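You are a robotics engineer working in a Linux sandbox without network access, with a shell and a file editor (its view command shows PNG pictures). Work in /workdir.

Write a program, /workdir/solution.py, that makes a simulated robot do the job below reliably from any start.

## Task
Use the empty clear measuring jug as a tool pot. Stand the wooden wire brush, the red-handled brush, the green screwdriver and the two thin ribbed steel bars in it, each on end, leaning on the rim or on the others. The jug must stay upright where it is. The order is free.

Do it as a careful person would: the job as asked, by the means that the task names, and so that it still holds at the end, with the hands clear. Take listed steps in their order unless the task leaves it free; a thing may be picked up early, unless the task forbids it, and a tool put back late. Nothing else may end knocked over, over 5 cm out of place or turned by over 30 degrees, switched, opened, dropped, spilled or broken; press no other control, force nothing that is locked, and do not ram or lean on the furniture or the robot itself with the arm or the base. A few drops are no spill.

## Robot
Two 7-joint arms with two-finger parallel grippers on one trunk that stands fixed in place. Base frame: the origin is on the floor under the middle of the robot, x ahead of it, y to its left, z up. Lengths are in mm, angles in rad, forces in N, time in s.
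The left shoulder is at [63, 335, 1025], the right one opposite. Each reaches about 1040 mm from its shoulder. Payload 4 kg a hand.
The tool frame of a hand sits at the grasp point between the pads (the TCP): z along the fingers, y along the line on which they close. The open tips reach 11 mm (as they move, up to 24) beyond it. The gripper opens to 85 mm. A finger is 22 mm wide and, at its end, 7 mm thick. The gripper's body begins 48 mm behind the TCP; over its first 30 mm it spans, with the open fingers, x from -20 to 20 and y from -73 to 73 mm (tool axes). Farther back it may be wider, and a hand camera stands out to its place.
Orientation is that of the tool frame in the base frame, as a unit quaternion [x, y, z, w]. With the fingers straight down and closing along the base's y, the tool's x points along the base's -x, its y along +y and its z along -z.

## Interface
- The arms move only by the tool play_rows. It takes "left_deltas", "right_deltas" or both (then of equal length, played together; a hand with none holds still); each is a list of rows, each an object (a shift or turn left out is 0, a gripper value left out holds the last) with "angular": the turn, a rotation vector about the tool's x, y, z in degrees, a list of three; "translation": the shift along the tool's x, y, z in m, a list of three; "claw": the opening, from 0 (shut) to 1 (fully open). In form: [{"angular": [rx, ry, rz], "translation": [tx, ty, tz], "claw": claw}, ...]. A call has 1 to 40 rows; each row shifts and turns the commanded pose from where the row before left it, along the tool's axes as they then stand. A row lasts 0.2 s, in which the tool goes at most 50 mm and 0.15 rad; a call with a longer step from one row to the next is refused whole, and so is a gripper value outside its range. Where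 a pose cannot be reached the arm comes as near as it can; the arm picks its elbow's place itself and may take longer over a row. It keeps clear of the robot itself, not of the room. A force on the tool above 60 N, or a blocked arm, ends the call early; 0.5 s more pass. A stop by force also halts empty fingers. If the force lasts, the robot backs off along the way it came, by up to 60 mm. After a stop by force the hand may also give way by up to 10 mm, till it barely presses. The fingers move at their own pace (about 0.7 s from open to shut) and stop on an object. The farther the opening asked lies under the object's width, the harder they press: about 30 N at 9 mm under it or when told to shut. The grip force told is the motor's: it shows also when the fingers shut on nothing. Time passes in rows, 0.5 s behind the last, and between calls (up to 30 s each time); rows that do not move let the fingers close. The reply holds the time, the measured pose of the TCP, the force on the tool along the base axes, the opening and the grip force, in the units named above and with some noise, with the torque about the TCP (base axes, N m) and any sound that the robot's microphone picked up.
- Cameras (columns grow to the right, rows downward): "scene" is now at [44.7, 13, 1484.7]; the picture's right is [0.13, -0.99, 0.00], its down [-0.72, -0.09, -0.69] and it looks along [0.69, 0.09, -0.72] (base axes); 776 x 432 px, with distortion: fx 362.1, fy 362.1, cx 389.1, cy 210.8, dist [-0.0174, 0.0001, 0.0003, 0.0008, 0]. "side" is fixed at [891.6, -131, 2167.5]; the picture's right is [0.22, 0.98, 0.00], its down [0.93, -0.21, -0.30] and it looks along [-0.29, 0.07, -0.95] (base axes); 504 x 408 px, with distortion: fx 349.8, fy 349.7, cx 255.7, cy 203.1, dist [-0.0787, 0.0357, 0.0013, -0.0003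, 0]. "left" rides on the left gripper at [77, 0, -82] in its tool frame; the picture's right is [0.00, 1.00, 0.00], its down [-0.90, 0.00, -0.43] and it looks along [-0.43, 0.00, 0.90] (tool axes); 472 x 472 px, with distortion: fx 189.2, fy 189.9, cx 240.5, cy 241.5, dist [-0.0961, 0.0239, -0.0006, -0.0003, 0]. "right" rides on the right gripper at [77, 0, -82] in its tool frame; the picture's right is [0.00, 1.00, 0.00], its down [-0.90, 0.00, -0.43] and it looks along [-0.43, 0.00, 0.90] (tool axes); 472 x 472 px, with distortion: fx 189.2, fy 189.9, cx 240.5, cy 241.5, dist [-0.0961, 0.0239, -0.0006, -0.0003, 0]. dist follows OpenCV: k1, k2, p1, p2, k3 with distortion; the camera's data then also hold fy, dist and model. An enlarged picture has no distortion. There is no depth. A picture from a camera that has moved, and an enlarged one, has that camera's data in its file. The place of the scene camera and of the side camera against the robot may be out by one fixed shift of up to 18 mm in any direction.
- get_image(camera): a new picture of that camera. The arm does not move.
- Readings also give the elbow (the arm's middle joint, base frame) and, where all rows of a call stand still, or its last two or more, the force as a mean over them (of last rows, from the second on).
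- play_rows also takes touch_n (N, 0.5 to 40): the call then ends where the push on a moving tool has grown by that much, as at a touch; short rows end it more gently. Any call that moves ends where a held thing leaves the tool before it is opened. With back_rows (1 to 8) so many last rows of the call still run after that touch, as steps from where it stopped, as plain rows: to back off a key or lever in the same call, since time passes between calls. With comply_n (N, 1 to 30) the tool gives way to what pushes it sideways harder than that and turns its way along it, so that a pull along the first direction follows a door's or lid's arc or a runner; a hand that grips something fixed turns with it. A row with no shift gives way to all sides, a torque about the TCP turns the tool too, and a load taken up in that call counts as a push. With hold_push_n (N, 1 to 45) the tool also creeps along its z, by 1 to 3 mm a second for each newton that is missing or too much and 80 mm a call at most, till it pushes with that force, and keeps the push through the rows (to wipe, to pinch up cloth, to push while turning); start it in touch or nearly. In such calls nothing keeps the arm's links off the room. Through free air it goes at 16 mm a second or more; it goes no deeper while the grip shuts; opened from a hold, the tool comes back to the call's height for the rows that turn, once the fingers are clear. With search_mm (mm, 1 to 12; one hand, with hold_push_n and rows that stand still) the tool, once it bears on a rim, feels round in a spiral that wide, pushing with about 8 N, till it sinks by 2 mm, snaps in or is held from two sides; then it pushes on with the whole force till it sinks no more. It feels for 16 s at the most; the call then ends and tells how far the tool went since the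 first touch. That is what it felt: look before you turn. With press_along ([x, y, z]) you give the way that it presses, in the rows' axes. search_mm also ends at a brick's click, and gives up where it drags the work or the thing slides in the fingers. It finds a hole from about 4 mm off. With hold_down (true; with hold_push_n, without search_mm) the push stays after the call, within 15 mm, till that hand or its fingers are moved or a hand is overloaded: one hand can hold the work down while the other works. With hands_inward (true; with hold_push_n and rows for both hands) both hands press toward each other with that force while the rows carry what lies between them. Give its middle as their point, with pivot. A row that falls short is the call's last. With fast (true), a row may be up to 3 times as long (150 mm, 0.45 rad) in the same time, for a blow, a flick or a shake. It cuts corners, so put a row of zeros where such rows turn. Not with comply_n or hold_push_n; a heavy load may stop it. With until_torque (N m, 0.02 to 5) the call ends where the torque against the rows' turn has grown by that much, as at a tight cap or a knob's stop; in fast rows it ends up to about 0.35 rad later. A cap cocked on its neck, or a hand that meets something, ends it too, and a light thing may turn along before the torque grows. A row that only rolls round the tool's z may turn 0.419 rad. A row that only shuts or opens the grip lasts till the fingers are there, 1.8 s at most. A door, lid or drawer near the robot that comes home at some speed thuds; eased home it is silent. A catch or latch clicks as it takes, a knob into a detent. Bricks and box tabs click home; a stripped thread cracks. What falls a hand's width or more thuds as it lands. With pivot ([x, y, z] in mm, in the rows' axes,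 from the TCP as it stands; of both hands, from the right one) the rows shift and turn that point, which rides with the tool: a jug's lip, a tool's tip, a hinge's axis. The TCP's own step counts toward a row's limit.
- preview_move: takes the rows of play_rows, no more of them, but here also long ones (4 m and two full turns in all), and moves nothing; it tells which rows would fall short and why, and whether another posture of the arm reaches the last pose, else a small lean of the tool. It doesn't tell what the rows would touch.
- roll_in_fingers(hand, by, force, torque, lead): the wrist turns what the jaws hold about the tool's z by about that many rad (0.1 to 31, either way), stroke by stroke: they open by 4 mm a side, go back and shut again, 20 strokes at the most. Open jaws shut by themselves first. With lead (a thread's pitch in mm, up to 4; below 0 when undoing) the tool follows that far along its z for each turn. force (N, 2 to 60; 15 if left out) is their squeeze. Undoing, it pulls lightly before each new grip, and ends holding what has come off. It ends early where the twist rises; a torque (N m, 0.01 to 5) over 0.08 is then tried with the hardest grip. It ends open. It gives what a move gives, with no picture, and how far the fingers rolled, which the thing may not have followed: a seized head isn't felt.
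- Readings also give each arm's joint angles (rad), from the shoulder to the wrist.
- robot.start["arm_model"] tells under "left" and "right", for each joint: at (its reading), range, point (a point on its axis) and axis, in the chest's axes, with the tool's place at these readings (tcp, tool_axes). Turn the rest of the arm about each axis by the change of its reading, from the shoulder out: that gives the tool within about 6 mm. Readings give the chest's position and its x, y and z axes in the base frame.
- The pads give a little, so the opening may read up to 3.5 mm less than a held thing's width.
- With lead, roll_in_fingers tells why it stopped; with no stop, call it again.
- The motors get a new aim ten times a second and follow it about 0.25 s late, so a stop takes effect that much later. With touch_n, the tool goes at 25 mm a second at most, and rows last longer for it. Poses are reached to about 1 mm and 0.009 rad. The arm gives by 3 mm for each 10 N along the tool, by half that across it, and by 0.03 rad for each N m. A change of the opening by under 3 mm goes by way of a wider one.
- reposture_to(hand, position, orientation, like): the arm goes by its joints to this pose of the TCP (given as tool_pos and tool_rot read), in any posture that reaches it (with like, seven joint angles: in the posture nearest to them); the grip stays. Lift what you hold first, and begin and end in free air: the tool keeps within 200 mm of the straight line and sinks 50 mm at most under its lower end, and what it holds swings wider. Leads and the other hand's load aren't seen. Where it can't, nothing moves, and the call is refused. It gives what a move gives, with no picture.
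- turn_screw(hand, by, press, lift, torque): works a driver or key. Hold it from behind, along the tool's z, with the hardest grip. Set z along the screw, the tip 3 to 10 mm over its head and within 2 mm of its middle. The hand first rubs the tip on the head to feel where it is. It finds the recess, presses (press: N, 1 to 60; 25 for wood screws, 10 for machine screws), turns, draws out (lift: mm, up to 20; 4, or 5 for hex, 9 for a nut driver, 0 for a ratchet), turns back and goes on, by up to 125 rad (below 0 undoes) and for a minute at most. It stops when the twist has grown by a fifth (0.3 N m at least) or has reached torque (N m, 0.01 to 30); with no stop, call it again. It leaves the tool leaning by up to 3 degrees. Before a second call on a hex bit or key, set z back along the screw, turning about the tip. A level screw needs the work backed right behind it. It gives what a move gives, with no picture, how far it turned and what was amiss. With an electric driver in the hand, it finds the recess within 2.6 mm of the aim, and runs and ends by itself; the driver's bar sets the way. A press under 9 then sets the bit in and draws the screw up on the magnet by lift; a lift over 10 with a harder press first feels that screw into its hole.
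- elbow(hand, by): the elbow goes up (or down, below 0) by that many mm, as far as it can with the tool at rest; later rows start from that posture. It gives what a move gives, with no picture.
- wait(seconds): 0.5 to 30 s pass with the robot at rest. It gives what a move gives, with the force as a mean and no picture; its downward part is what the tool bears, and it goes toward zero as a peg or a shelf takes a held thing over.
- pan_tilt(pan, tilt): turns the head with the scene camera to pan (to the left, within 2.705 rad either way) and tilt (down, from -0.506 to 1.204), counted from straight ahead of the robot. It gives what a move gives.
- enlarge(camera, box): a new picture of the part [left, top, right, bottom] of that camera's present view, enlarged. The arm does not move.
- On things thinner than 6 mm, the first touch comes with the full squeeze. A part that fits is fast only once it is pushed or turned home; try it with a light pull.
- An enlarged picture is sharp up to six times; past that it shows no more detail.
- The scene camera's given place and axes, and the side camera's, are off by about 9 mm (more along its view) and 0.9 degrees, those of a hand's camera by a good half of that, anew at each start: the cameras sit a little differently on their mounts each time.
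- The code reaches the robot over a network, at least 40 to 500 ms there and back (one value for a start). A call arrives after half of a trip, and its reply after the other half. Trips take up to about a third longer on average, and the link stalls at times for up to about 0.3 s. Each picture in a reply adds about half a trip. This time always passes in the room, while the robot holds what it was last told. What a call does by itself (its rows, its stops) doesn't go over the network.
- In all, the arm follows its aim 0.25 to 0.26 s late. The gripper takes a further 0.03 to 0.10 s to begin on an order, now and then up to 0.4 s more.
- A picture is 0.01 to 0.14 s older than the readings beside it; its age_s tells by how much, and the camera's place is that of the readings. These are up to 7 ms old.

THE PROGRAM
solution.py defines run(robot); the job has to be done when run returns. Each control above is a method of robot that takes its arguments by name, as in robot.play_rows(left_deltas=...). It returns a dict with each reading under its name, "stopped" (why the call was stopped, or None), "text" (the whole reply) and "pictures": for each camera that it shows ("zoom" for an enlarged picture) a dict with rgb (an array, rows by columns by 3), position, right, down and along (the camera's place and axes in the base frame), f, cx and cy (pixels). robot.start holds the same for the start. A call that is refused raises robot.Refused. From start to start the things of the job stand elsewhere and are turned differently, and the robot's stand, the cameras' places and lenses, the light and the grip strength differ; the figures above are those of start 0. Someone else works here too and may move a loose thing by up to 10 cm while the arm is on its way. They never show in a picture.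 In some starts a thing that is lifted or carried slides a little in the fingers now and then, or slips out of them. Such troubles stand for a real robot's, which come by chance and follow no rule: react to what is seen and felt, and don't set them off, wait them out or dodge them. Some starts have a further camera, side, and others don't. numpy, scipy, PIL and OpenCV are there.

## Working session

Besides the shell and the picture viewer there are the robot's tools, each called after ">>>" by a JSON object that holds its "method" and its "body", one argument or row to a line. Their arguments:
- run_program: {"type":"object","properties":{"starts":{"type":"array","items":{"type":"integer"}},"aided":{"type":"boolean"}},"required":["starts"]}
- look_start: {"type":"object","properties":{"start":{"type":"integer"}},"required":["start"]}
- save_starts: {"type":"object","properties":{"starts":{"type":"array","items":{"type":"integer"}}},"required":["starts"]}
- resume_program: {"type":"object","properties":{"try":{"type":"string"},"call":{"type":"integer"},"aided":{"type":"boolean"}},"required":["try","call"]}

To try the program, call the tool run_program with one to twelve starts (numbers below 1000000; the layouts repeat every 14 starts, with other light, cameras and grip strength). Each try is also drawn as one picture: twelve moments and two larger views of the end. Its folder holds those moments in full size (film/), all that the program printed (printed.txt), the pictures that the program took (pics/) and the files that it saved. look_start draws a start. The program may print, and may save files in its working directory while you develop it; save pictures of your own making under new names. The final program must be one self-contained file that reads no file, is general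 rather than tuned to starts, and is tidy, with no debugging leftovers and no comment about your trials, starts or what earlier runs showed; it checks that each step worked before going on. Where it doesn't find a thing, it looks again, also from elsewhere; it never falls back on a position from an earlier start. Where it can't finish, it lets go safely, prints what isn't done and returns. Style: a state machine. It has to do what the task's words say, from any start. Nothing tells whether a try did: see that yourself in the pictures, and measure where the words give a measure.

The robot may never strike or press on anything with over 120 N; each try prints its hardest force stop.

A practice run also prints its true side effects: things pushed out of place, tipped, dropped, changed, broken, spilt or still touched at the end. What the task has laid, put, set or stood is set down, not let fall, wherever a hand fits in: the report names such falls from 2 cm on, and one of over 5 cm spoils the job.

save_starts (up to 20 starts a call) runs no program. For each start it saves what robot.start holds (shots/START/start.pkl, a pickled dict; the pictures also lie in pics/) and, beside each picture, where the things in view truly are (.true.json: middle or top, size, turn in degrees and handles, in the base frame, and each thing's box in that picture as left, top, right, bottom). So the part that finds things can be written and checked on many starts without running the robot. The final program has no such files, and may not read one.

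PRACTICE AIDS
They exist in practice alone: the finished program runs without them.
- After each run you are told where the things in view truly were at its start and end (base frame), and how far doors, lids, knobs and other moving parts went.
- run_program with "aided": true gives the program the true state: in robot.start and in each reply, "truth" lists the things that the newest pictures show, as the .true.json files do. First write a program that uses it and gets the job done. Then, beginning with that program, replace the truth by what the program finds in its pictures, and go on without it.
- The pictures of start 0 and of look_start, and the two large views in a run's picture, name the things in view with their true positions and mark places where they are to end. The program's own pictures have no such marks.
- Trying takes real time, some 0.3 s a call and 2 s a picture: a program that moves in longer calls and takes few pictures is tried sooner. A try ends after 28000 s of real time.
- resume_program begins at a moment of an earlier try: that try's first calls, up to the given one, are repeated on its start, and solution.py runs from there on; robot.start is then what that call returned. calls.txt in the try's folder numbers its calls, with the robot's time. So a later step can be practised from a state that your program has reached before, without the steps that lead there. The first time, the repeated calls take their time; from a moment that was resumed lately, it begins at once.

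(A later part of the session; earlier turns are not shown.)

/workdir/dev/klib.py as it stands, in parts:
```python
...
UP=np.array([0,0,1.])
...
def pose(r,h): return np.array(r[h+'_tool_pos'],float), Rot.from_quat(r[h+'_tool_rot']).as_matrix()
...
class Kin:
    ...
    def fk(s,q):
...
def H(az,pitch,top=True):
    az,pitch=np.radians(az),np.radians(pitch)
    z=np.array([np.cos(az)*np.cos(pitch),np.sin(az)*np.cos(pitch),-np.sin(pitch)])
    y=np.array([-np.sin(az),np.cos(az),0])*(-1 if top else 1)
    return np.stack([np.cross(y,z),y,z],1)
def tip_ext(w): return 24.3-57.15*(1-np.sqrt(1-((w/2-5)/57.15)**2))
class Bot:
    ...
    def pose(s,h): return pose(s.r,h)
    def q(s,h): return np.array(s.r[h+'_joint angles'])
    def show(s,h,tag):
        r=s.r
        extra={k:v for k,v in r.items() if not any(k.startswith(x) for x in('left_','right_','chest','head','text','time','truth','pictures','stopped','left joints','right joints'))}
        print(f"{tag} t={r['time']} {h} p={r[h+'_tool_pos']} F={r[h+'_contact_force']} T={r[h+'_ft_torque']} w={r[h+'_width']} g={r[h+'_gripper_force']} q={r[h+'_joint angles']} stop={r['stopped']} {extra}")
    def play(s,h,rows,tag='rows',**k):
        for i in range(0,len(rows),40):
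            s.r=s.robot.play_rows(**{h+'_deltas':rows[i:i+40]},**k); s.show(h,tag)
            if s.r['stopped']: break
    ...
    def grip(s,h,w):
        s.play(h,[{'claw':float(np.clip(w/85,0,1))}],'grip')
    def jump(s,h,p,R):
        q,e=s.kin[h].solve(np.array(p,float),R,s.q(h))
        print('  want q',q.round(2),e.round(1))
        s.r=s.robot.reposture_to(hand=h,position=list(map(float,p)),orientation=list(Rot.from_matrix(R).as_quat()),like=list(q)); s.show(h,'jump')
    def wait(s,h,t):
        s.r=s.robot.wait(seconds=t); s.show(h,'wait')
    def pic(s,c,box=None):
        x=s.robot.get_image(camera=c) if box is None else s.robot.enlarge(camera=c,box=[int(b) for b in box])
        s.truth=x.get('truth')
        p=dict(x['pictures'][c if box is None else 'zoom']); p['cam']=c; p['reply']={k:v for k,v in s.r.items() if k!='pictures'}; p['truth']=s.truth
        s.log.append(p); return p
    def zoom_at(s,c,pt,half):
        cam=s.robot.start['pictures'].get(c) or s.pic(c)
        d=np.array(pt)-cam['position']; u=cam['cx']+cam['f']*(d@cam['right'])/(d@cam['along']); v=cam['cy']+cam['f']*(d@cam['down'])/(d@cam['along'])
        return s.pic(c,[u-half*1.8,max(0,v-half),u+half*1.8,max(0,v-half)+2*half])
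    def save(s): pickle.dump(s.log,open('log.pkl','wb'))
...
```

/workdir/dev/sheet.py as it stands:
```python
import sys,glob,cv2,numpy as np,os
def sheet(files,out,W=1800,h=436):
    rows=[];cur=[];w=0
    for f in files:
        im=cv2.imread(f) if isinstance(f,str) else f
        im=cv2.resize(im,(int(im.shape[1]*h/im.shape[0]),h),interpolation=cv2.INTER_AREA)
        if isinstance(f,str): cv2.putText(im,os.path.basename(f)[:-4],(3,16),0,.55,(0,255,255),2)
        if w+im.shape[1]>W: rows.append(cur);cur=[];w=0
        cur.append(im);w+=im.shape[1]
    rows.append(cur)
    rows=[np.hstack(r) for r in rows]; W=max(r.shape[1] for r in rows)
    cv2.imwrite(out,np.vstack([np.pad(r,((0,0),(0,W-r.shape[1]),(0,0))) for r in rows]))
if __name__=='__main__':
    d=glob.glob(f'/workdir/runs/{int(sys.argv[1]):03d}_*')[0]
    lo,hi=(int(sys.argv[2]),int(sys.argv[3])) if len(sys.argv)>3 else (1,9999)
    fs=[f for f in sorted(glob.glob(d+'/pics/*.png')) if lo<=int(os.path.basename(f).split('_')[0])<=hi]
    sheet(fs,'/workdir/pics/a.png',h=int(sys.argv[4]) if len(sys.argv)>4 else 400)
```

```bash
cd /workdir; python dev/sheet.py 4; head -52 runs/004_start0/printed.txt | grep -v "ribbed\|wire" | cut -c1-230
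```

```text
  want q [-0.62 -0.01 -0.    1.44 -0.03  1.37  0.1 ] 0.0
jump t=8.0 left p=[400.3, 560.3, 1200.2] F=[-0.3, 0.3, 0.9] T=[0.02, -0.03, -0.02] w=85.2 g=0.1 q=[-0.271, -0.023, 0.342, 1.447, -0.021, 1.37, 0.094] stop=None {}
  want q [-0.62 -0.01 -0.    1.44 -0.04  1.37  0.1 ] 0.0
jump t=16.0 right p=[399.8, -559.7, 1200.4] F=[0.3, 0.5, -0.1] T=[-0.01, -0.01, 0.0] w=85.1 g=0.0 q=[-0.482, -0.021, 0.138, 1.445, -0.033, 1.367, 0.099] stop=None {}
===== (573, 475)
grip t=17.3 left p=[400.4, 560.2, 1200.2] F=[0.4, 0.1, 0.2] T=[0.01, -0.01, -0.01] w=45.3 g=0.2 q=[-0.271, -0.023, 0.342, 1.447, -0.021, 1.37, 0.094] stop=None {}
  want q [-0.42  0.59  0.    1.02  0.    1.54 -1.32] 0.0
jump t=22.3 left p=[558.4, 553.4, 1054.7] F=[-0.3, 0.2, 0.1] T=[-0.01, 0.01, 0.02] w=45.3 g=0.1 q=[-0.412, 0.581, 0.023, 1.028, -0.009, 1.529, -1.316] stop=None {}
go t=23.9 left p=[561.1, 550.2, 938.1] F=[-0.6, 0.6, 0.2] T=[0.02, -0.03, -0.01] w=45.3 g=0.2 q=[-0.398, 0.648, 0.031, 1.288, -0.017, 1.206, -1.316] stop=None {}
go t=24.8 left p=[558.4, 555.1, 925.2] F=[-1.1, -0.4, 0.0] T=[-0.01, 0.01, 0.03] w=45.3 g=0.1 q=[-0.426, 0.658, 0.0, 1.314, 0.002, 1.169, -1.319] stop=None {}
grip t=25.9 left p=[558.1, 555.5, 925.2] F=[0.2, -0.1, -0.1] T=[-0.03, -0.01, 0.02] w=30.8 g=29.6 q=[-0.426, 0.658, 0.0, 1.314, 0.002, 1.169, -1.319] stop=None {}
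go t=27.7 left p=[556.9, 558.0, 1003.2] F=[0.2, 0.3, -2.1] T=[0.08, 0.02, 0.04] w=30.8 g=29.2 q=[-0.422, 0.6, 0.014, 1.159, -0.003, 1.382, -1.311] stop=None {}
wait t=31.4 left p=[557.1, 558.0, 1003.2] F=[-0.3, 0.7, -0.7] T=[0.06, 0.0, -0.01] w=30.8 g=30.0 q=[-0.422, 0.6, 0.014, 1.159, -0.003, 1.381, -1.311] stop=None {}
      measuring jug [716.0, 77.0, 972.0] 2.0 0 [900.0, 1045.0]
      grease brush [571.0, 477.0, 986.0] -80.0 0 [977.0, 995.0]
      cross screwdriver [817.0, 412.0, 915.0] 173.0 0 [900.0, 931.0]
go t=33.3 left p=[558.5, 555.3, 1154.1] F=[0.2, -1.6, -0.4] T=[0.07, -0.03, 0.0] w=30.8 g=30.0 q=[-0.412, 0.632, 0.04, 0.614, -0.021, 1.895, -1.309] stop=None {}
  want q [ 0.54  0.45 -0.    1.36  1.56  0.53 -1.69] 0.0
jump t=40.8 left p=[781.1, 76.7, 1261.5] F=[1.2, 0.6, -0.5] T=[-0.02, 0.0, 0.01] w=30.8 g=29.2 q=[0.56, 0.452, 0.026, 1.36, 1.546, 0.522, -1.682] stop=None {}
      measuring jug [716.0, 77.0, 972.0] 2.0 0 [900.0, 1045.0]
      grease brush [785.0, 77.0, 1177.0] -179.0 82 [1066.0, 1287.0]
      cross screwdriver [817.0, 412.0, 915.0] 173.0 0 [900.0, 931.0]
go t=43.7 left p=[748.1, 75.7, 1120.6] F=[0.7, -0.5, 0.2] T=[0.0, 0.13, 0.03] w=27.0 g=29.8 q=[0.583, 0.546, 0.002, 1.707, 2.143, 0.696, -2.41] stop=None {}
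go t=47.1 left p=[744.2, 77.2, 1096.3] F=[0.3, -0.8, 0.0] T=[0.01, -0.03, 0.02] w=27.0 g=29.5 q=[0.572, 0.578, -0.019, 1.749, 2.21, 0.747, -2.492] stop=stopped in row 13 (left hand): the force on the tool changed by as much as was
expected [ 743.88943691   76.71711557 1094.97464677]
      measuring jug [690.0, 69.0, 972.0] 16.0 0 [900.0, 1045.0]
      grease brush [787.0, 78.0, 1046.0] 2.0 113 [941.0, 1152.0]
      cross screwdriver [817.0, 412.0, 915.0] 173.0 0 [900.0, 931.0]
grip t=48.5 left p=[744.4, 77.1, 1096.3] F=[-0.9, 0.3, 0.7] T=[-0.02, 0.01, -0.02] w=39.7 g=0.0 q=[0.571, 0.578, -0.019, 1.747, 2.21, 0.747, -2.491] stop=None {}
wait t=50.2 left p=[744.5, 77.1, 1096.4] F=[-0.7, 0.6, -0.5] T=[0.02, 0.03, 0.02] w=39.7 g=0.1 q=[0.571, 0.578, -0.019, 1.747, 2.21, 0.747, -2.491] stop=None {}
go t=51.9 left p=[677.3, 77.9, 1111.0] F=[-0.1, -0.8, 0.1] T=[0.0, -0.01, 0.03] w=39.7 g=0.0 q=[0.63, 0.457, -0.059, 1.915, 2.147, 0.84, -2.484] stop=None {}
go t=53.2 left p=[675.4, 80.1, 1229.4] F=[-1.0, 0.0, -0.5] T=[-0.01, 0.0, 0.0] w=39.7 g=0.1 q=[0.63, 0.281, -0.054, 1.724, 1.78, 0.688, -1.995] stop=None {}
  want q [-0.62 -0.01 -0.    1.44 -0.03  1.37  0.1 ] 0.0
jump t=60.2 left p=[400.0, 559.7, 1199.9] F=[0.5, -0.4, -0.3] T=[0.02, 0.0, 0.02] w=39.7 g=0.0 q=[-0.188, -0.031, 0.415, 1.457, -0.012, 1.363, 0.08] stop=None {}
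      measuring jug [689.0, 70.0, 973.0] 17.0 0 [900.0, 1045.0]
      grease brush [759.0, 73.0, 1027.0] 5.0 98 [922.0, 1132.0]
      cross screwdriver [817.0, 412.0, 915.0] 173.0 0 [900.0, 931.0]
===== (817, 412)
grip t=61.6 left p=[399.9, 559.7, 1199.9] F=[-0.7, -0.5, -0.7] T=[0.03, 0.01, -0.01] w=34.6 g=0.1 q=[-0.188, -0.031, 0.415, 1.456, -0.012, 1.363, 0.08] stop=None {}
  want q [-0.16  0.88 -0.    0.45 -0.05  1.63 -2.87] 0.0
```

View /workdir/pics/a.png

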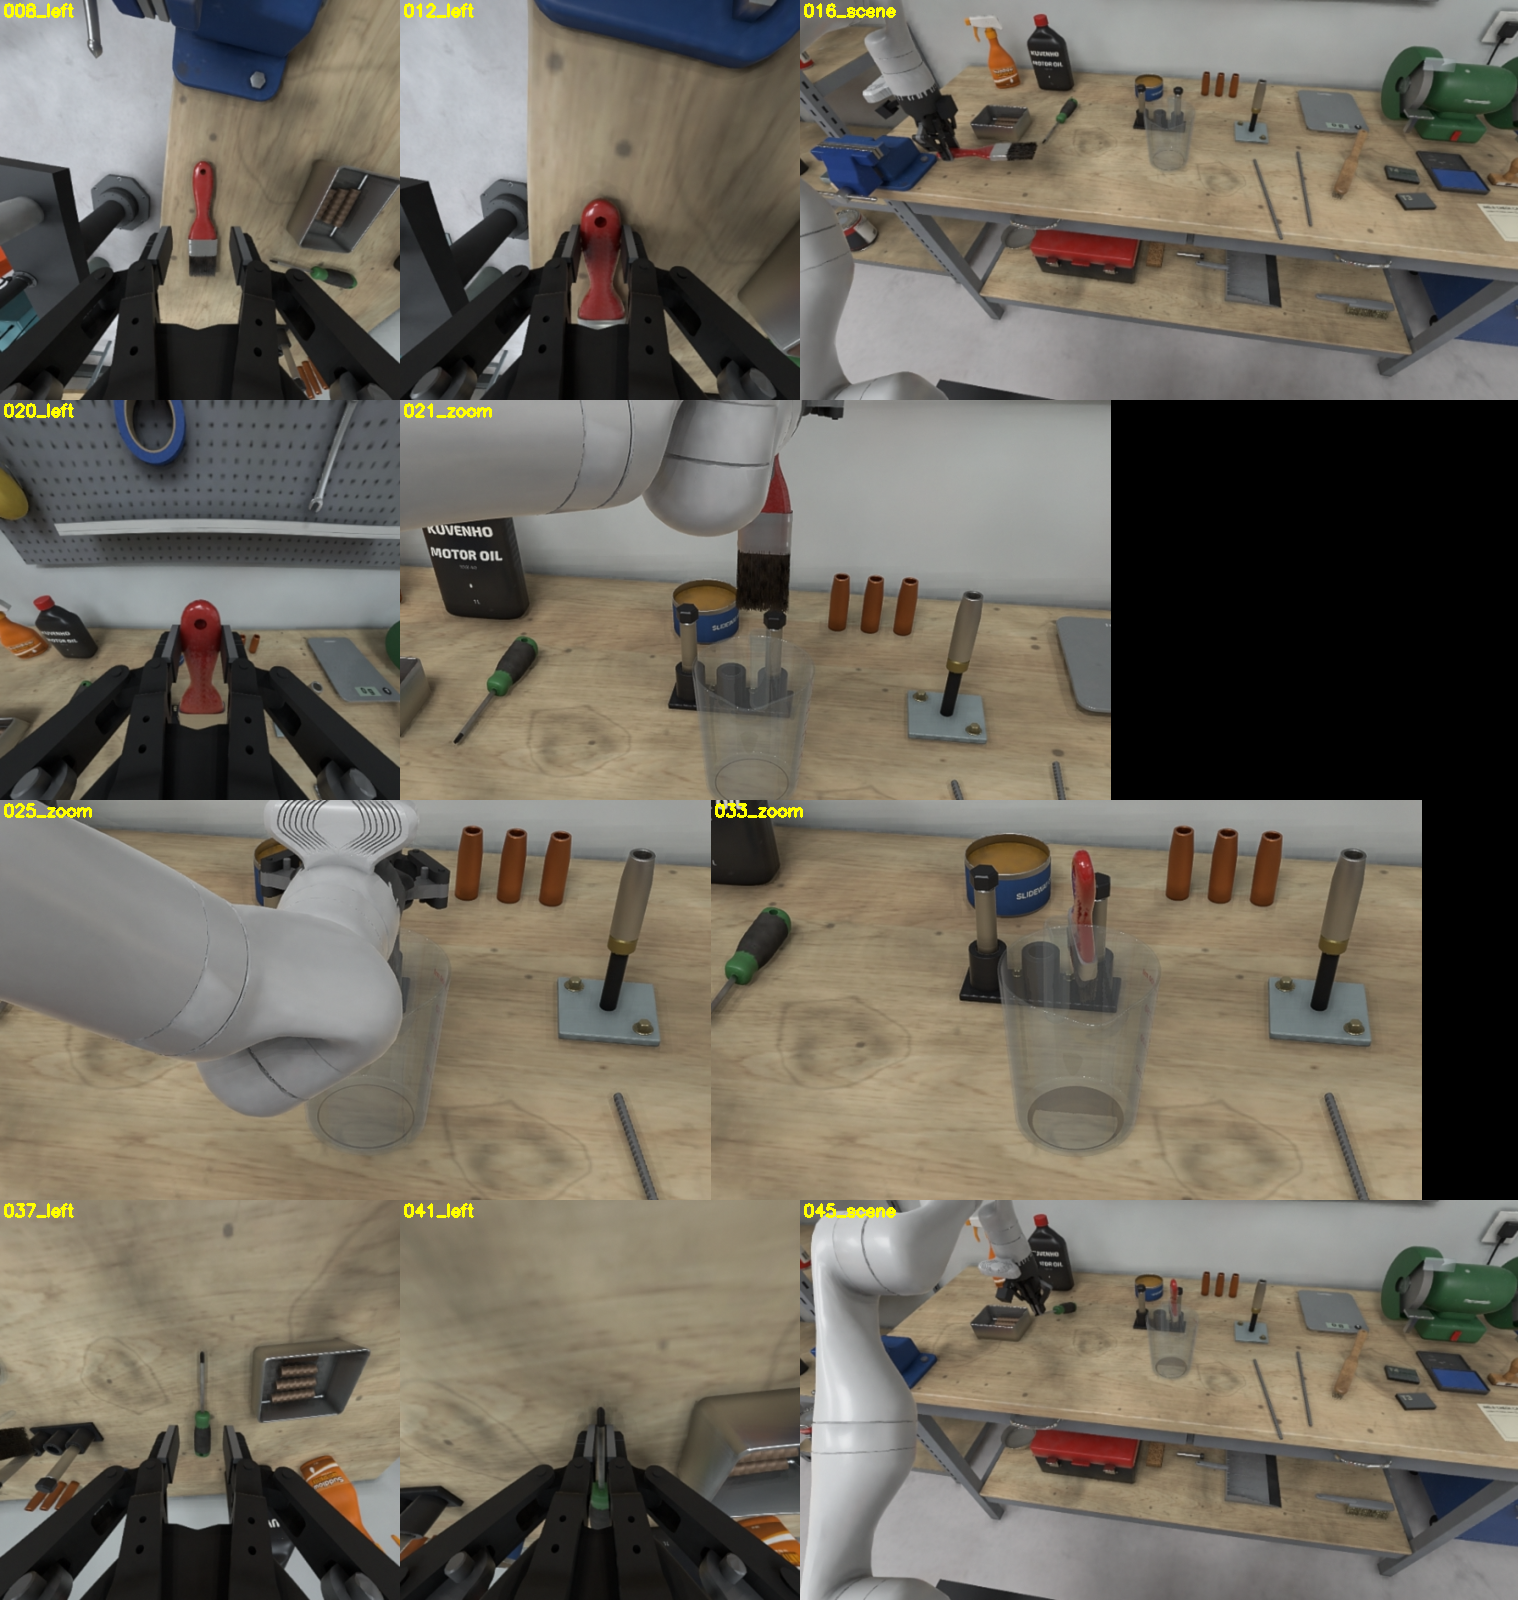

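```bash
cd /workdir; grep -o "stop=stopped.*" runs/004_start0/printed.txt | head -2; cat > solution.py <<'E'
import sys; sys.path.insert(0,'/workdir/dev')
from klib import *
def run(robot):
    b=Bot(robot)
    try: go(b)
    finally: b.save()
def dirv(a): return np.array([np.cos(np.radians(a)),np.sin(np.radians(a)),0])
def tr(b,n=''):
    for t in b.truth:
        if any(k in t['name'] for k in('cross','brush','jug')) and (t['centre'][2]>945 or n in t['name']): print('     ',t['name'],t['centre'],t['yaw'],t['tilt'],t['foot_top_z'])
def go(b):
    park={'left':([400,560,1200],H(30,70)),'right':([400,-560,1200],H(-30,70))}
    for h in park: b.jump(h,*park[h])
    J=np.array([572,6,900.])-15*dirv(140)
    jobs=[('left','grease',(616,473),-78,220,188,908.5,90,901,68,51,-20,-10,15,8),
          ('left','screwd',(810,248),4,204,182,915,88,903,55,30,-20,60,15,15),
          ('right','wire',(657,-339),-161,266,215,933,90,918,45,22,20,-75,12,8),
          ('right','bar',(656,-158),170,250,185,903.5,90,900,25,7,20,125,15,4),
          ('right','bar',(697,-234),168,250,200,903.5,90,900,25,7,20,-125,15,4)]
    for h,nm,c,yaw,length,L,zc,a,ztip,wopen,w,az,la,fr,half in jobs:
        print('=====',c)
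        u=dirv(yaw); a=np.radians(a); n=-UP
        G=np.array([*c,zc])-u*(L-length/2)
        z=np.cos(a)*u+np.sin(a)*n; x=-np.sin(a)*u+np.cos(a)*n
        R=np.stack([x,np.cross(z,x),z],1)
        depth=(zc-ztip-11*abs(np.cos(a)))/np.sin(a)
        p=G-z*(tip_ext(w)-depth)
        b.grip(h,wopen)
        b.jump(h,p+[0,0,70],R); b.pic(h)
        b.go(h,p+[0,0,10],step=15); b.play(h,[{}]*3)
        if ztip<=900:
            b.go(h,p-[0,0,8],touch_n=3,step=2); print('expected',p)
            b.go(h,b.pose(h)[0]+[0,0,1.0])
        else: b.go(h,p,step=5)
        b.grip(h,0 if w<10 else max(1,w-25)); b.pic(h)
        p1,R1=b.pose(h)
        foot=R1.T@(G+u*L-p1); d=R1.T@u
        b.go(h,p1+[0,0,70],step=15); b.wait(h,3); b.pic('scene'); tr(b,nm)
        b.jump(h,[560,G[1],1150],R)
        R0=H(az,90-np.degrees(a))
        F=J+dirv(la)*fr+[0,0,4]
        lean=np.arctan((56-half-fr)/141); top=dirv(la)*np.sin(lean)+UP*np.cos(lean)
        Rp=Rot.align_vectors([-top],[R0@d])[0].as_matrix()@R0
        pp=F-Rp@foot
        pe=J+[0,0,175]-R0@foot
        b.jump(h,pe,R0); b.pic(h); b.zoom_at('scene',J+[0,0,250],90); tr(b,nm); print('expected centre',pe+R0@(foot-d*length/2))
        b.go(h,pp+top*25,Rp,step=12); b.play(h,[{}]*2); b.go(h,pp-top*10,touch_n=2,step=2); print('expected',pp)
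        b.zoom_at('scene',J+[0,0,120],70);tr(b,nm)
        b.grip(h,w+20); b.wait(h,1)
        b.go(h,b.pose(h)[0]-Rp[:,2]*70,step=15); b.go(h,b.pose(h)[0]+[0,0,120])
        b.jump(h,*park[h])
        b.zoom_at('scene',J+[0,0,120],70);tr(b,nm)
    b.wait(h,30);b.zoom_at('scene',J+[0,0,120],70);tr(b,nm)
E
```

```text
stop=stopped in row 13 (left hand): the force on the tool changed by as much as was asked; the commanded pose now lies on the row's line, as far along as the tool got {}
```

>>> {"method": "run_program", "body": {
  "starts": [1],
  "aided": true
}}

```text
start 1: the program crashed; ended at 108 s after 40 calls; force stops 0; side effects: screwdriver is still touched; picture: runs/005_start1/film.png
truly, at the start (base frame, mm): wire brush middle [657.0, -339.0, 920.0], turned -161.0 degrees; measuring jug middle [572.0, 6.0, 972.0], turned 140.0 degrees; grease brush middle [616.0, 473.0, 908.0], turned 102.0 degrees; cross screwdriver middle [810.0, 248.0, 915.0], turned 4.0 degrees; ribbed cross bar middle [697.0, -234.0, 904.0], turned 168.0 degrees; ribbed cross bar middle [656.0, -158.0, 904.0], turned 170.0 degrees
truly, at the end (base frame, mm): wire brush middle [657.0, -339.0, 920.0], turned -161.0 degrees; measuring jug middle [572.0, 6.0, 972.0], turned 140.0 degrees; grease brush middle [644.0, 421.0, 908.0], turned 100.0 degrees; cross screwdriver middle [640.0, 247.0, 1139.0], turned 4.0 degrees; ribbed cross bar middle [697.0, -234.0, 904.0], turned 168.0 degrees; ribbed cross bar middle [656.0, -158.0, 904.0], turned 170.0 degrees; bending pin middle [848.0, 170.0, 965.0], turned 0.0 degrees; steel test coupon middle [628.0, -500.0, 905.0], turned -80.0 degrees; bending pin middle [848.0, 70.0, 965.0], turned 0.0 degrees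; weld check card middle [598.0, -720.0, 900.0], turned -86.0 degrees; left workbench drawer middle [695.0, 404.0, 778.0], slid to 0.0 (shut 0.0, open 415.0); rebar offcut middle [735.0, 560.0, 912.0], turned -93.0 degrees; steel test coupon middle [718.0, -500.0, 905.0], turned -97.0 degrees; rebar offcut middle [757.0, 560.0, 912.0], turned -91.0 degrees; offcut tin middle [768.0, 560.0, 925.0], turned -90.0 degrees; ink pad middle [748.0, -625.0, 908.0], turned -90.0 degrees
truly, parts that move: vice jaw slides from 0 (shut) to 80 (open) mm: -0 at the start, -0 to -0 on the way, -0 at the end; vice screw bar turns from 0 (shut) to 200 (open) degrees: -0 at the start, -0 to -0 on the way, -0 at the end; left workbench drawer slides from 0 (shut) to 415 (open) mm: 0 at the start, 0 to 0 on the way, 0 at the end
-0.02] w=55.8 g=0.1 q=[0.127, 0.998, -0.019, 0.401, 0.023, 1.703, 2.937] stop=None {}
go t=92.4 left p=[729.3, 242.8, 937.8] F=[-1.3, -0.4, -0.4] T=[0.01, 0.0, 0.03] w=55.8 g=0.1 q=[0.122, 0.983, -0.03, 0.625, 0.03, 1.499, 2.93] stop=None {}
rows t=94.0 left p=[729.3, 242.7, 937.7] F=[0.0, 1.0, -0.3] T=[0.01, 0.0, 0.0] w=55.8 g=0.0 q=[0.122, 0.983, -0.03, 0.625, 0.031, 1.499, 2.93] stop=None {}
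go t=95.6 left p=[729.4, 242.7, 925.6] F=[0.0, 0.6, -0.1] T=[0.0, 0.02, 0.02] w=55.8 g=0.1 q=[0.12, 0.986, -0.031, 0.654, 0.033, 1.466, 2.93] stop=None {}
grip t=97.2 left p=[730.2, 242.6, 926.1] F=[-0.4, -0.2, 0.7] T=[0.02, 0.04, -0.01] w=33.6 g=32.9 q=[0.12, 0.99, -0.033, 0.648, 0.033, 1.471, 2.93] stop=None {}
go t=99.9 left p=[729.7, 243.1, 996.9] F=[0.2, 0.1, -1.3] T=[0.0, 0.02, -0.03] w=33.6 g=33.1 q=[0.122, 1.009, -0.037, 0.382, 0.037, 1.719, 2.936] stop=None {}
wait t=103.9 left p=[729.8, 243.2, 997.1] F=[0.2, 0.2, -1.0] T=[0.02, 0.08, 0.0] w=33.6 g=32.9 q=[0.122, 1.007, -0.037, 0.384, 0.037, 1.717, 2.936] stop=None {}
      measuring jug [572.0, 6.0, 972.0] 140.0 0 [900.0, 1045.0]
      cross screwdriver [810.0, 249.0, 986.0] 4.0 0 [970.0, 1002.0]
  want q [ 0.18  0.46 -0.    0.92  0.01  1.72  2.9 ] 0.0
jump t=107.1 left p=[559.3, 241.7, 1150.4] F=[0.1, -0.5, -0.5] T=[0.01, 0.07, -0.02] w=33.6 g=33.3 q=[0.154, 0.464, -0.045, 0.922, 0.028, 1.723, 2.882] stop=None {}
  want q [ 0.79  0.13  0.    2.03 -0.73 -0.69  0.59] 0.0
Traceback (most recent call last):
  File "solution.py", line 5, in run
    try: go(b)
         ~~^^^
  File "solution.py", line 46, in go
    b.jump(h,pe,R0); b.pic(h); b.zoom_at('scene',J+[0,0,250],90); tr(b,nm); print('expected centre',pe+R0@(foot-d*length/2))
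    ~~~~~~^^^^^^^^^
  File "/workdir/dev/klib.py", line 86, in jump
    s.r=s.robot.reposture_to(hand=h,position=list(map(float,p)),orientation=list(Rot.from_matrix(R).as_quat()),like=list(q)); s.show(h,'jump')
        ~~~~~~~~~~~~~~~~~~~~^^^^^^^^^^^^^^^^^^^^^^^^^^^^^^^^^^^^^^^^^^^^^^^^^^^^^^^^^^^^^^^^^^^^^^^^^^^^^^^^^^^^^^^^^^^^^^^^
Refused: it found no way there; nothing moved
```

```bash
cd /workdir; python dev/sheet.py 5 1 99 300; head -46 runs/005_start1/printed.txt | grep -v "ribbed\|wire" | cut -c1-230
```

```text
  want q [-0.62 -0.01 -0.    1.44 -0.03  1.37  0.1 ] 0.0
jump t=8.1 left p=[399.8, 559.8, 1200.1] F=[-0.4, 0.0, 0.0] T=[-0.03, -0.03, -0.01] w=85.0 g=0.1 q=[-0.483, -0.017, 0.138, 1.443, -0.033, 1.37, 0.105] stop=None {}
  want q [-0.62 -0.01 -0.    1.44 -0.03  1.37  0.1 ] 0.0
jump t=16.3 right p=[399.8, -560.6, 1200.4] F=[0.4, 0.0, 0.6] T=[-0.01, 0.0, 0.0] w=85.4 g=0.1 q=[-0.316, -0.023, 0.297, 1.447, -0.021, 1.37, 0.093] stop=None {}
===== (616, 473)
grip t=17.8 left p=[399.9, 559.7, 1200.2] F=[-0.1, -0.1, 0.0] T=[-0.04, 0.02, 0.01] w=68.6 g=0.1 q=[-0.482, -0.019, 0.136, 1.445, -0.028, 1.368, 0.093] stop=None {}
  want q [-0.39  0.7   0.    1.01 -0.    1.43 -1.39] 0.0
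jump t=23.3 left p=[599.8, 549.2, 991.3] F=[-0.2, 0.4, -0.1] T=[-0.02, 0.02, 0.04] w=68.6 g=0.0 q=[-0.37, 0.7, 0.037, 1.016, -0.021, 1.424, -1.379] stop=None {}
go t=25.8 left p=[600.2, 549.1, 931.5] F=[0.4, -0.9, 0.0] T=[-0.02, 0.0, -0.03] w=68.6 g=0.0 q=[-0.367, 0.737, 0.04, 1.141, -0.026, 1.264, -1.375] stop=None {}
rows t=27.4 left p=[600.1, 549.1, 931.8] F=[-0.8, -0.9, -0.3] T=[0.0, 0.01, -0.01] w=68.6 g=0.1 q=[-0.367, 0.737, 0.04, 1.141, -0.026, 1.264, -1.375] stop=None {}
go t=29.1 left p=[599.2, 549.4, 921.3] F=[0.2, 0.0, 0.4] T=[0.02, 0.03, 0.0] w=68.6 g=0.0 q=[-0.367, 0.744, 0.042, 1.164, -0.028, 1.234, -1.374] stop=None {}
grip t=30.7 left p=[598.9, 549.3, 923.8] F=[-0.9, -0.1, 4.2] T=[-0.07, 0.07, 0.0] w=26.2 g=0.2 q=[-0.368, 0.74, 0.042, 1.161, -0.028, 1.241, -1.372] stop=None {}
go t=33.3 left p=[599.5, 549.4, 992.2] F=[-0.4, 0.2, -0.3] T=[-0.02, 0.0, -0.02] w=25.9 g=0.1 q=[-0.363, 0.698, 0.052, 1.018, -0.031, 1.426, -1.372] stop=None {}
wait t=37.3 left p=[599.6, 549.3, 991.7] F=[0.5, -0.3, 0.7] T=[0.01, -0.04, 0.0] w=25.9 g=0.0 q=[-0.363, 0.7, 0.052, 1.018, -0.031, 1.426, -1.372] stop=None {}
      measuring jug [572.0, 6.0, 972.0] 140.0 0 [900.0, 1045.0]
      grease brush [644.0, 421.0, 908.0] 100.0 0 [900.0, 917.0]
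  want q [-0.42  0.62  0.    0.65 -0.    1.87 -1.36] 0.0
jump t=40.7 left p=[559.8, 549.4, 1150.2] F=[0.3, 0.4, -1.0] T=[-0.01, 0.01, 0.0] w=25.9 g=0.0 q=[-0.403, 0.621, 0.033, 0.651, -0.017, 1.869, -1.354] stop=None {}
  want q [ 0.79  0.13  0.    2.05  2.45  0.73 -2.59] 0.0
jump t=48.9 left p=[569.5, 2.6, 1262.9] F=[0.4, 0.3, -0.1] T=[0.0, 0.02, 0.0] w=25.9 g=0.1 q=[0.684, 0.133, -0.122, 2.049, 2.44, 0.754, -2.569] stop=None {}
      measuring jug [572.0, 6.0, 972.0] 140.0 0 [900.0, 1045.0]
      grease brush [644.0, 421.0, 908.0] 100.0 0 [900.0, 917.0]
expected centre [ 583.69795874   -3.5722659  1184.9997827 ]
go t=54.1 left p=[632.7, -8.5, 1114.2] F=[-1.2, -0.7, 0.1] T=[-0.01, 0.0, -0.03] w=25.9 g=0.1 q=[0.63, 0.387, -0.063, 2.002, 2.583, 0.66, -2.78] stop=None {}
rows t=55.5 left p=[632.4, -8.4, 1114.7] F=[0.8, 0.3, -0.5] T=[0.04, 0.0, -0.01] w=25.9 g=0.2 q=[0.63, 0.386, -0.063, 2.002, 2.583, 0.658, -2.779] stop=None {}
go t=60.1 left p=[624.6, -7.3, 1081.4] F=[0.0, 0.7, 0.3] T=[0.04, 0.0, -0.02] w=25.9 g=0.0 q=[0.538, 0.454, -0.202, 2.061, 2.604, 0.798, -2.784] stop=None {}
expected [ 626.80882938   -7.69879262 1090.63481345]
      measuring jug [572.0, 6.0, 972.0] 140.0 0 [900.0, 1045.0]
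      grease brush [644.0, 421.0, 908.0] 100.0 0 [900.0, 917.0]
grip t=62.4 left p=[624.6, -7.3, 1081.7] F=[-0.6, -0.3, -0.5] T=[0.0, 0.0, -0.01] w=71.8 g=0.0 q=[0.538, 0.452, -0.202, 2.059, 2.604, 0.796, -2.784] stop=None {}
wait t=64.4 left p=[624.6, -7.3, 1081.7] F=[-0.1, -1.0, 0.1] T=[-0.03, -0.02, -0.01] w=71.8 g=0.0 q=[0.538, 0.452, -0.202, 2.059, 2.604, 0.796, -2.784] stop=None {}
go t=66.7 left p=[559.8, 16.5, 1096.7] F=[0.6, 0.1, 0.0] T=[0.01, -0.04, -0.02] w=71.8 g=0.0 q=[0.564, 0.314, -0.248, 2.236, 2.524, 0.852, -2.773] stop=None {}
go t=69.1 left p=[560.5, 16.0, 1215.5] F=[1.0, -0.1, -1.0] T=[-0.03, -0.02, 0.0] w=71.8 g=0.1 q=[0.569, 0.08, -0.208, 2.018, 2.131, 0.497, -2.316] stop=None {}
  want q [-0.62 -0.01 -0.    1.44 -0.03  1.37  0.1 ] 0.0
jump t=78.1 left p=[399.8, 559.2, 1200.3] F=[0.0, 0.0, -0.5] T=[-0.01, 0.0, 0.01] w=71.8 g=0.1 q=[-0.588, -0.016, 0.031, 1.442, -0.031, 1.37, 0.101] stop=None {}
      measuring jug [572.0, 6.0, 972.0] 140.0 0 [900.0, 1045.0]
      grease brush [644.0, 421.0, 908.0] 100.0 0 [900.0, 917.0]
===== (810, 248)
grip t=80.2 left p=[399.9, 559.5, 1200.3] F=[-0.3, -0.1, -0.4] T=[0.0, 0.0, 0.0] w=55.8 g=0.0 q=[-0.588, -0.016, 0.033, 1.442, -0.031, 1.37, 0.101] stop=None {}
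  want q [0.13 1.01 0.   0.38 0.01 1.72 2.94] 0.0
jump t=89.5 left p=[729.6, 242.2, 997.0] F=[-0.4, -0.2, -0.6] T=[0.02, 0.01, -0.02] w=55.8 g=0.1 q=[0.127, 0.998, -0.019, 0.401, 0.023, 1.703, 2.937] stop=None {}
go t=92.4 left p=[729.3, 242.8, 937.8] F=[-1.3, -0.4, -0.4] T=[0.01, 0.0, 0.03] w=55.8 g=0.1 q=[0.122, 0.983, -0.03, 0.625, 0.03, 1.499, 2.93] stop=None {}
rows t=94.0 left p=[729.3, 242.7, 937.7] F=[0.0, 1.0, -0.3] T=[0.01, 0.0, 0.0] w=55.8 g=0.0 q=[0.122, 0.983, -0.03, 0.625, 0.031, 1.499, 2.93] stop=None {}
go t=95.6 left p=[729.4, 242.7, 925.6] F=[0.0, 0.6, -0.1] T=[0.0, 0.02, 0.02] w=55.8 g=0.1 q=[0.12, 0.986, -0.031, 0.654, 0.033, 1.466, 2.93] stop=None {}
grip t=97.2 left p=[730.2, 242.6, 926.1] F=[-0.4, -0.2, 0.7] T=[0.02, 0.04, -0.01] w=33.6 g=32.9 q=[0.12, 0.99, -0.033, 0.648, 0.033, 1.471, 2.93] stop=None {}
go t=99.9 left p=[729.7, 243.1, 996.9] F=[0.2, 0.1, -1.3] T=[0.0, 0.02, -0.03] w=33.6 g=33.1 q=[0.122, 1.009, -0.037, 0.382, 0.037, 1.719, 2.936] stop=None {}
```

View /workdir/pics/a.png

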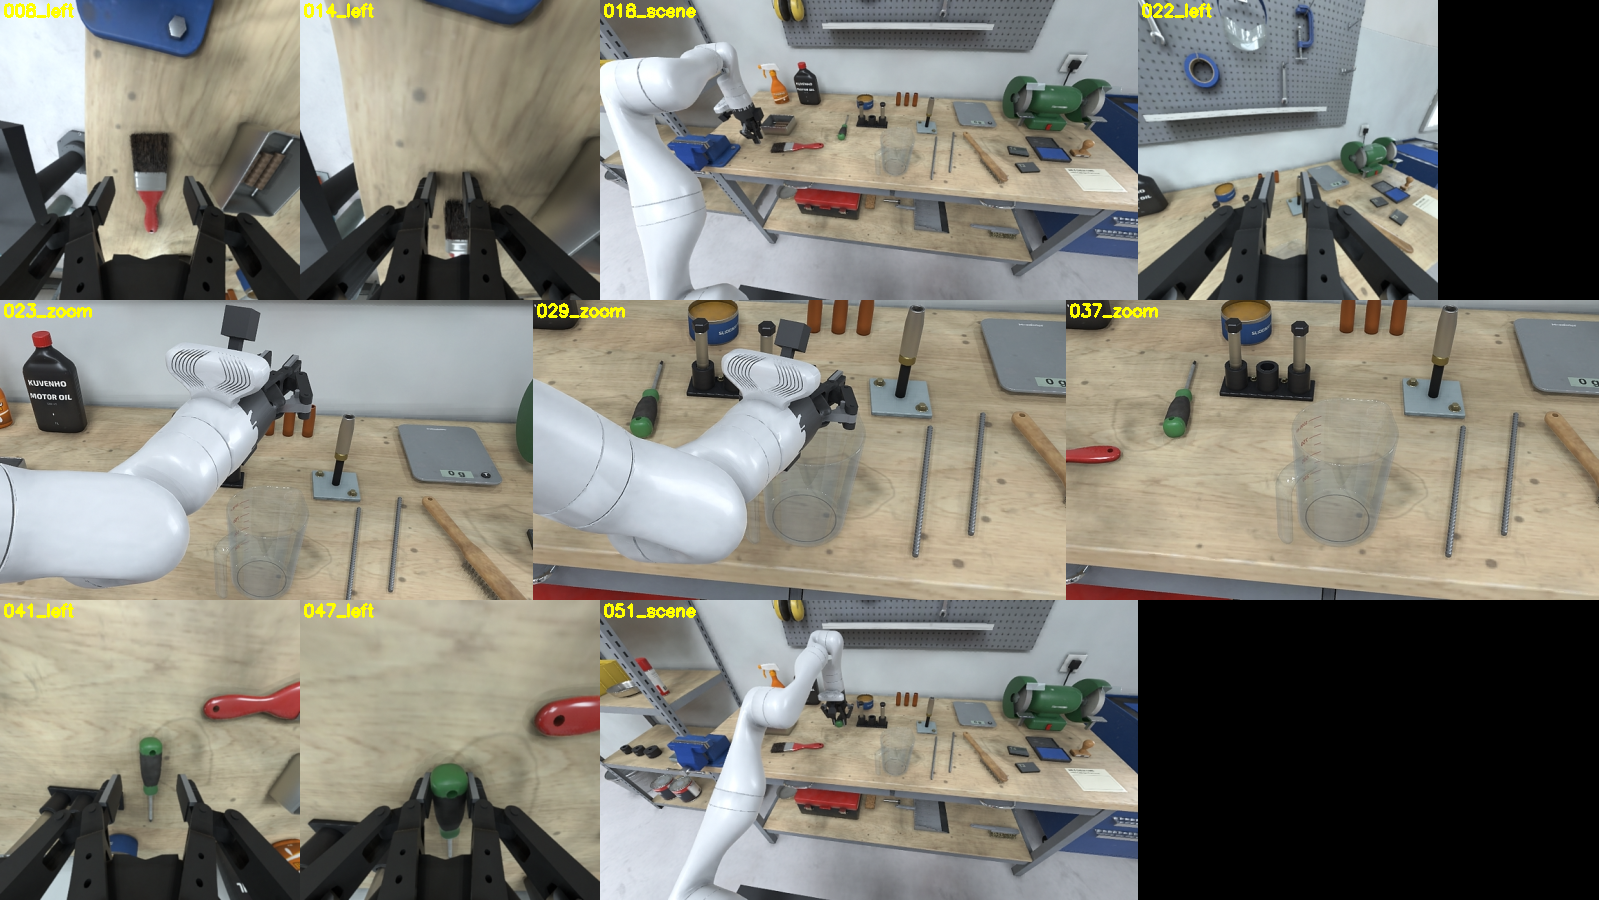

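```bash
cd /workdir; python - <<'E'
s=open('dev/klib.py').read()
old=s[s.index("        s.r=s.robot.reposture_to(hand=h,position=list(map(float,p))"):s.index("    def wait(")]
new='''        q0=s.q(h); n=int(np.ceil(np.abs(q-q0).max()/1.2))
        for i in range(1,n+1):
            qi=q0+(q-q0)*i/n; pi,Ri=(p,R) if i==n else [a[0] for a in s.kin[h].fk(qi)[:2]]
            s.r=s.robot.reposture_to(hand=h,position=list(map(float,pi)),orientation=list(Rot.from_matrix(Ri).as_quat()),like=list(qi)); s.show(h,'jump')
'''
open('dev/klib.py','w').write(s.replace(old,new))
s=open('solution.py').read()
s=s[:s.index("    jobs=[")]+'''    jobs=[('left','screwd',(810,248),4,204,182,915,88,903,55,30,-55,20,10,15),
          ('left','grease',(616,473),-78,220,188,908.5,90,901,68,51,-55,125,12,8),
          ('right','wire',(657,-339),-161,266,215,933,90,918,45,22,55,65,10,8),
          ('right','bar',(656,-158),170,250,185,903.5,90,900,25,7,55,-50,15,4),
          ('right','bar',(697,-234),168,250,200,903.5,90,900,25,7,55,185,15,4)]
'''+s[s.index("    for h,nm,c"):]
s=s.replace("        b.jump(h,[560,G[1],1150],R)\n","        b.jump(h,[560,G[1],1170],R)\n")
s=s.replace("        b.jump(h,pe,R0);","        b.jump(h,pe-R0[:,2]*120+[0,0,60],R0); b.go(h,pe,step=25); b.play(h,[{}]*2);")
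open('solution.py','w').write(s)
E
```

```text
(no output)
```

>>> {"method": "run_program", "body": {
  "starts": [15],
  "aided": true
}}

```text
start 15: the program crashed; ended at 288 s after 133 calls; force stops 0; side effects: none; picture: runs/006_start15/film.png
truly, at the start (base frame, mm): wire brush middle [657.0, -339.0, 920.0], turned -161.0 degrees; measuring jug middle [572.0, 6.0, 972.0], turned 140.0 degrees; grease brush middle [616.0, 473.0, 908.0], turned 102.0 degrees; cross screwdriver middle [810.0, 248.0, 915.0], turned 4.0 degrees; ribbed cross bar middle [697.0, -234.0, 904.0], turned 168.0 degrees; ribbed cross bar middle [656.0, -158.0, 904.0], turned 170.0 degrees
truly, at the end (base frame, mm): wire brush middle [664.0, -333.0, 920.0], turned -163.0 degrees; measuring jug middle [572.0, 7.0, 972.0], turned 139.0 degrees; grease brush middle [568.0, 24.0, 1006.0], turned 174.0 degrees; cross screwdriver middle [607.0, 14.0, 1003.0], turned -141.0 degrees; ribbed cross bar middle [697.0, -234.0, 904.0], turned 168.0 degrees; ribbed cross bar middle [619.0, -40.0, 1024.0], turned 118.0 degrees; steel test coupon middle [628.0, -500.0, 905.0], turned -80.0 degrees; steel test coupon middle [718.0, -500.0, 905.0], turned -97.0 degrees; ink pad middle [748.0, -625.0, 908.0], turned -90.0 degrees; parts scale tare button middle [892.0, -435.0, 919.0], slid to -0.0 (shut 0.0, open 2.0); vice jaw middle [508.0, 760.0, 970.0], slid to -0.0 (shut 0.0, open 80.0); weld check card middle [598.0, -720.0, 900.0], turned -86.0 degrees; vice screw bar middle [433.0, 760.0, 946.0], turned to -0.0 degrees (shut 0.0, open 200.0); right workbench drawer middle [695.0, -404.0, 778.0], slid to 0.0 (shut 0.0, open 415.0); rubber stamp middle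 [728.0, -740.0, 939.0], turned -90.0 degrees; bench grinder switch middle [873.0, -680.0, 928.0], turned to -7.0 degrees (shut -7.0, open 7.0)
truly, parts that move: vice jaw slides from 0 (shut) to 80 (open) mm: -0 at the start, -0 to -0 on the way, -0 at the end; vice screw bar turns from 0 (shut) to 200 (open) degrees: -0 at the start, -0 to -0 on the way, -0 at the end; left workbench drawer slides from 0 (shut) to 415 (open) mm: 0 at the start, 0 to 0 on the way, 0 at the end; anti-spatter spray bottle trigger turns from 0 (shut) to 20 (open) degrees: -0 at the start, -0 to -0 on the way, -0 at the end; parts scale tare button slides from 0 (shut) to 2 (open) mm: -0 at the start, -0 to -0 on the way, -0 at the end; right workbench drawer slides from 0 (shut) to 415 (open) mm: 0 at the start, 0 to 0 on the way, 0 at the end; bench grinder wheels turns from 0 (shut) to 180 (open) degrees: 0 at the start, 0 to 0 on the way, 0 at the end; bench grinder switch turns from -7 (shut) to 7 (open) degrees: -7 at the start, -7 to -7 on the way, -7 at the end
, 0.675, -0.115, 2.112, -2.196, 1.368, 2.649] stop=None {}
go t=271.6 right p=[570.5, -124.8, 1078.6] F=[-0.3, 0.0, 0.1] T=[0.01, -0.02, 0.0] w=27.5 g=0.1 q=[-0.182, 0.648, -0.058, 2.236, -2.053, 1.489, 2.683] stop=None {}
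go t=273.1 right p=[569.6, -125.5, 1200.0] F=[-0.5, 0.3, 0.5] T=[0.0, 0.0, -0.02] w=27.5 g=0.1 q=[-0.188, 0.328, -0.056, 2.133, -1.991, 1.312, 2.29] stop=None {}
  want q [-0.62 -0.01 -0.    1.44 -0.04  1.37  0.1 ] 0.0
jump t=277.4 right p=[494.4, -227.0, 1152.9] F=[0.2, 0.4, -0.4] T=[-0.02, 0.01, 0.0] w=27.6 g=0.0 q=[-0.347, 0.155, 0.04, 1.785, -1.018, 1.353, 1.201] stop=None {}
jump t=281.7 right p=[400.4, -560.1, 1200.0] F=[0.2, 0.0, 0.3] T=[0.0, -0.01, 0.05] w=27.1 g=0.1 q=[-0.464, -0.016, 0.152, 1.442, -0.028, 1.37, 0.096] stop=None {}
      measuring jug [572.0, 7.0, 972.0] 139.0 0 [900.0, 1045.0]
      grease brush [568.0, 24.0, 1006.0] 174.0 112 [898.0, 1114.0]
      cross screwdriver [607.0, 14.0, 1003.0] -141.0 93 [899.0, 1107.0]
      ribbed cross bar [697.0, -234.0, 904.0] 168.0 0 [900.0, 907.0]
      ribbed cross bar [619.0, -40.0, 1024.0] 118.0 98 [904.0, 1144.0]
===== (697, -234)
grip t=284.0 right p=[399.8, -560.0, 1200.2] F=[0.8, 0.1, 0.4] T=[0.05, 0.04, 0.0] w=25.3 g=0.0 q=[-0.464, -0.017, 0.154, 1.443, -0.026, 1.37, 0.098] stop=None {}
  want q [ 0.1   1.36  0.07  0.03 -0.08  2.04 -0.34] 237.8
jump t=286.9 right p=[625.6, -462.2, 1095.1] F=[0.3, -0.3, 0.4] T=[-0.01, -0.06, 0.01] w=25.3 g=0.1 q=[-0.18, 0.67, 0.115, 0.742, -0.056, 1.705, -0.122] stop=None {}
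Traceback (most recent call last):
  File "solution.py", line 5, in run
    try: go(b)
         ~~^^^
  File "solution.py", line 29, in go
    b.jump(h,p+[0,0,70],R); b.pic(h)
    ~~~~~~^^^^^^^^^^^^^^^^
  File "/workdir/dev/klib.py", line 89, in jump
    s.r=s.robot.reposture_to(hand=h,position=list(map(float,pi)),orientation=list(Rot.from_matrix(Ri).as_quat()),like=list(qi)); s.show(h,'jump')
        ~~~~~~~~~~~~~~~~~~~~^^^^^^^^^^^^^^^^^^^^^^^^^^^^^^^^^^^^^^^^^^^^^^^^^^^^^^^^^^^^^^^^^^^^^^^^^^^^^^^^^^^^^^^^^^^^^^^^^^^
Refused: it found no way there; nothing moved
```

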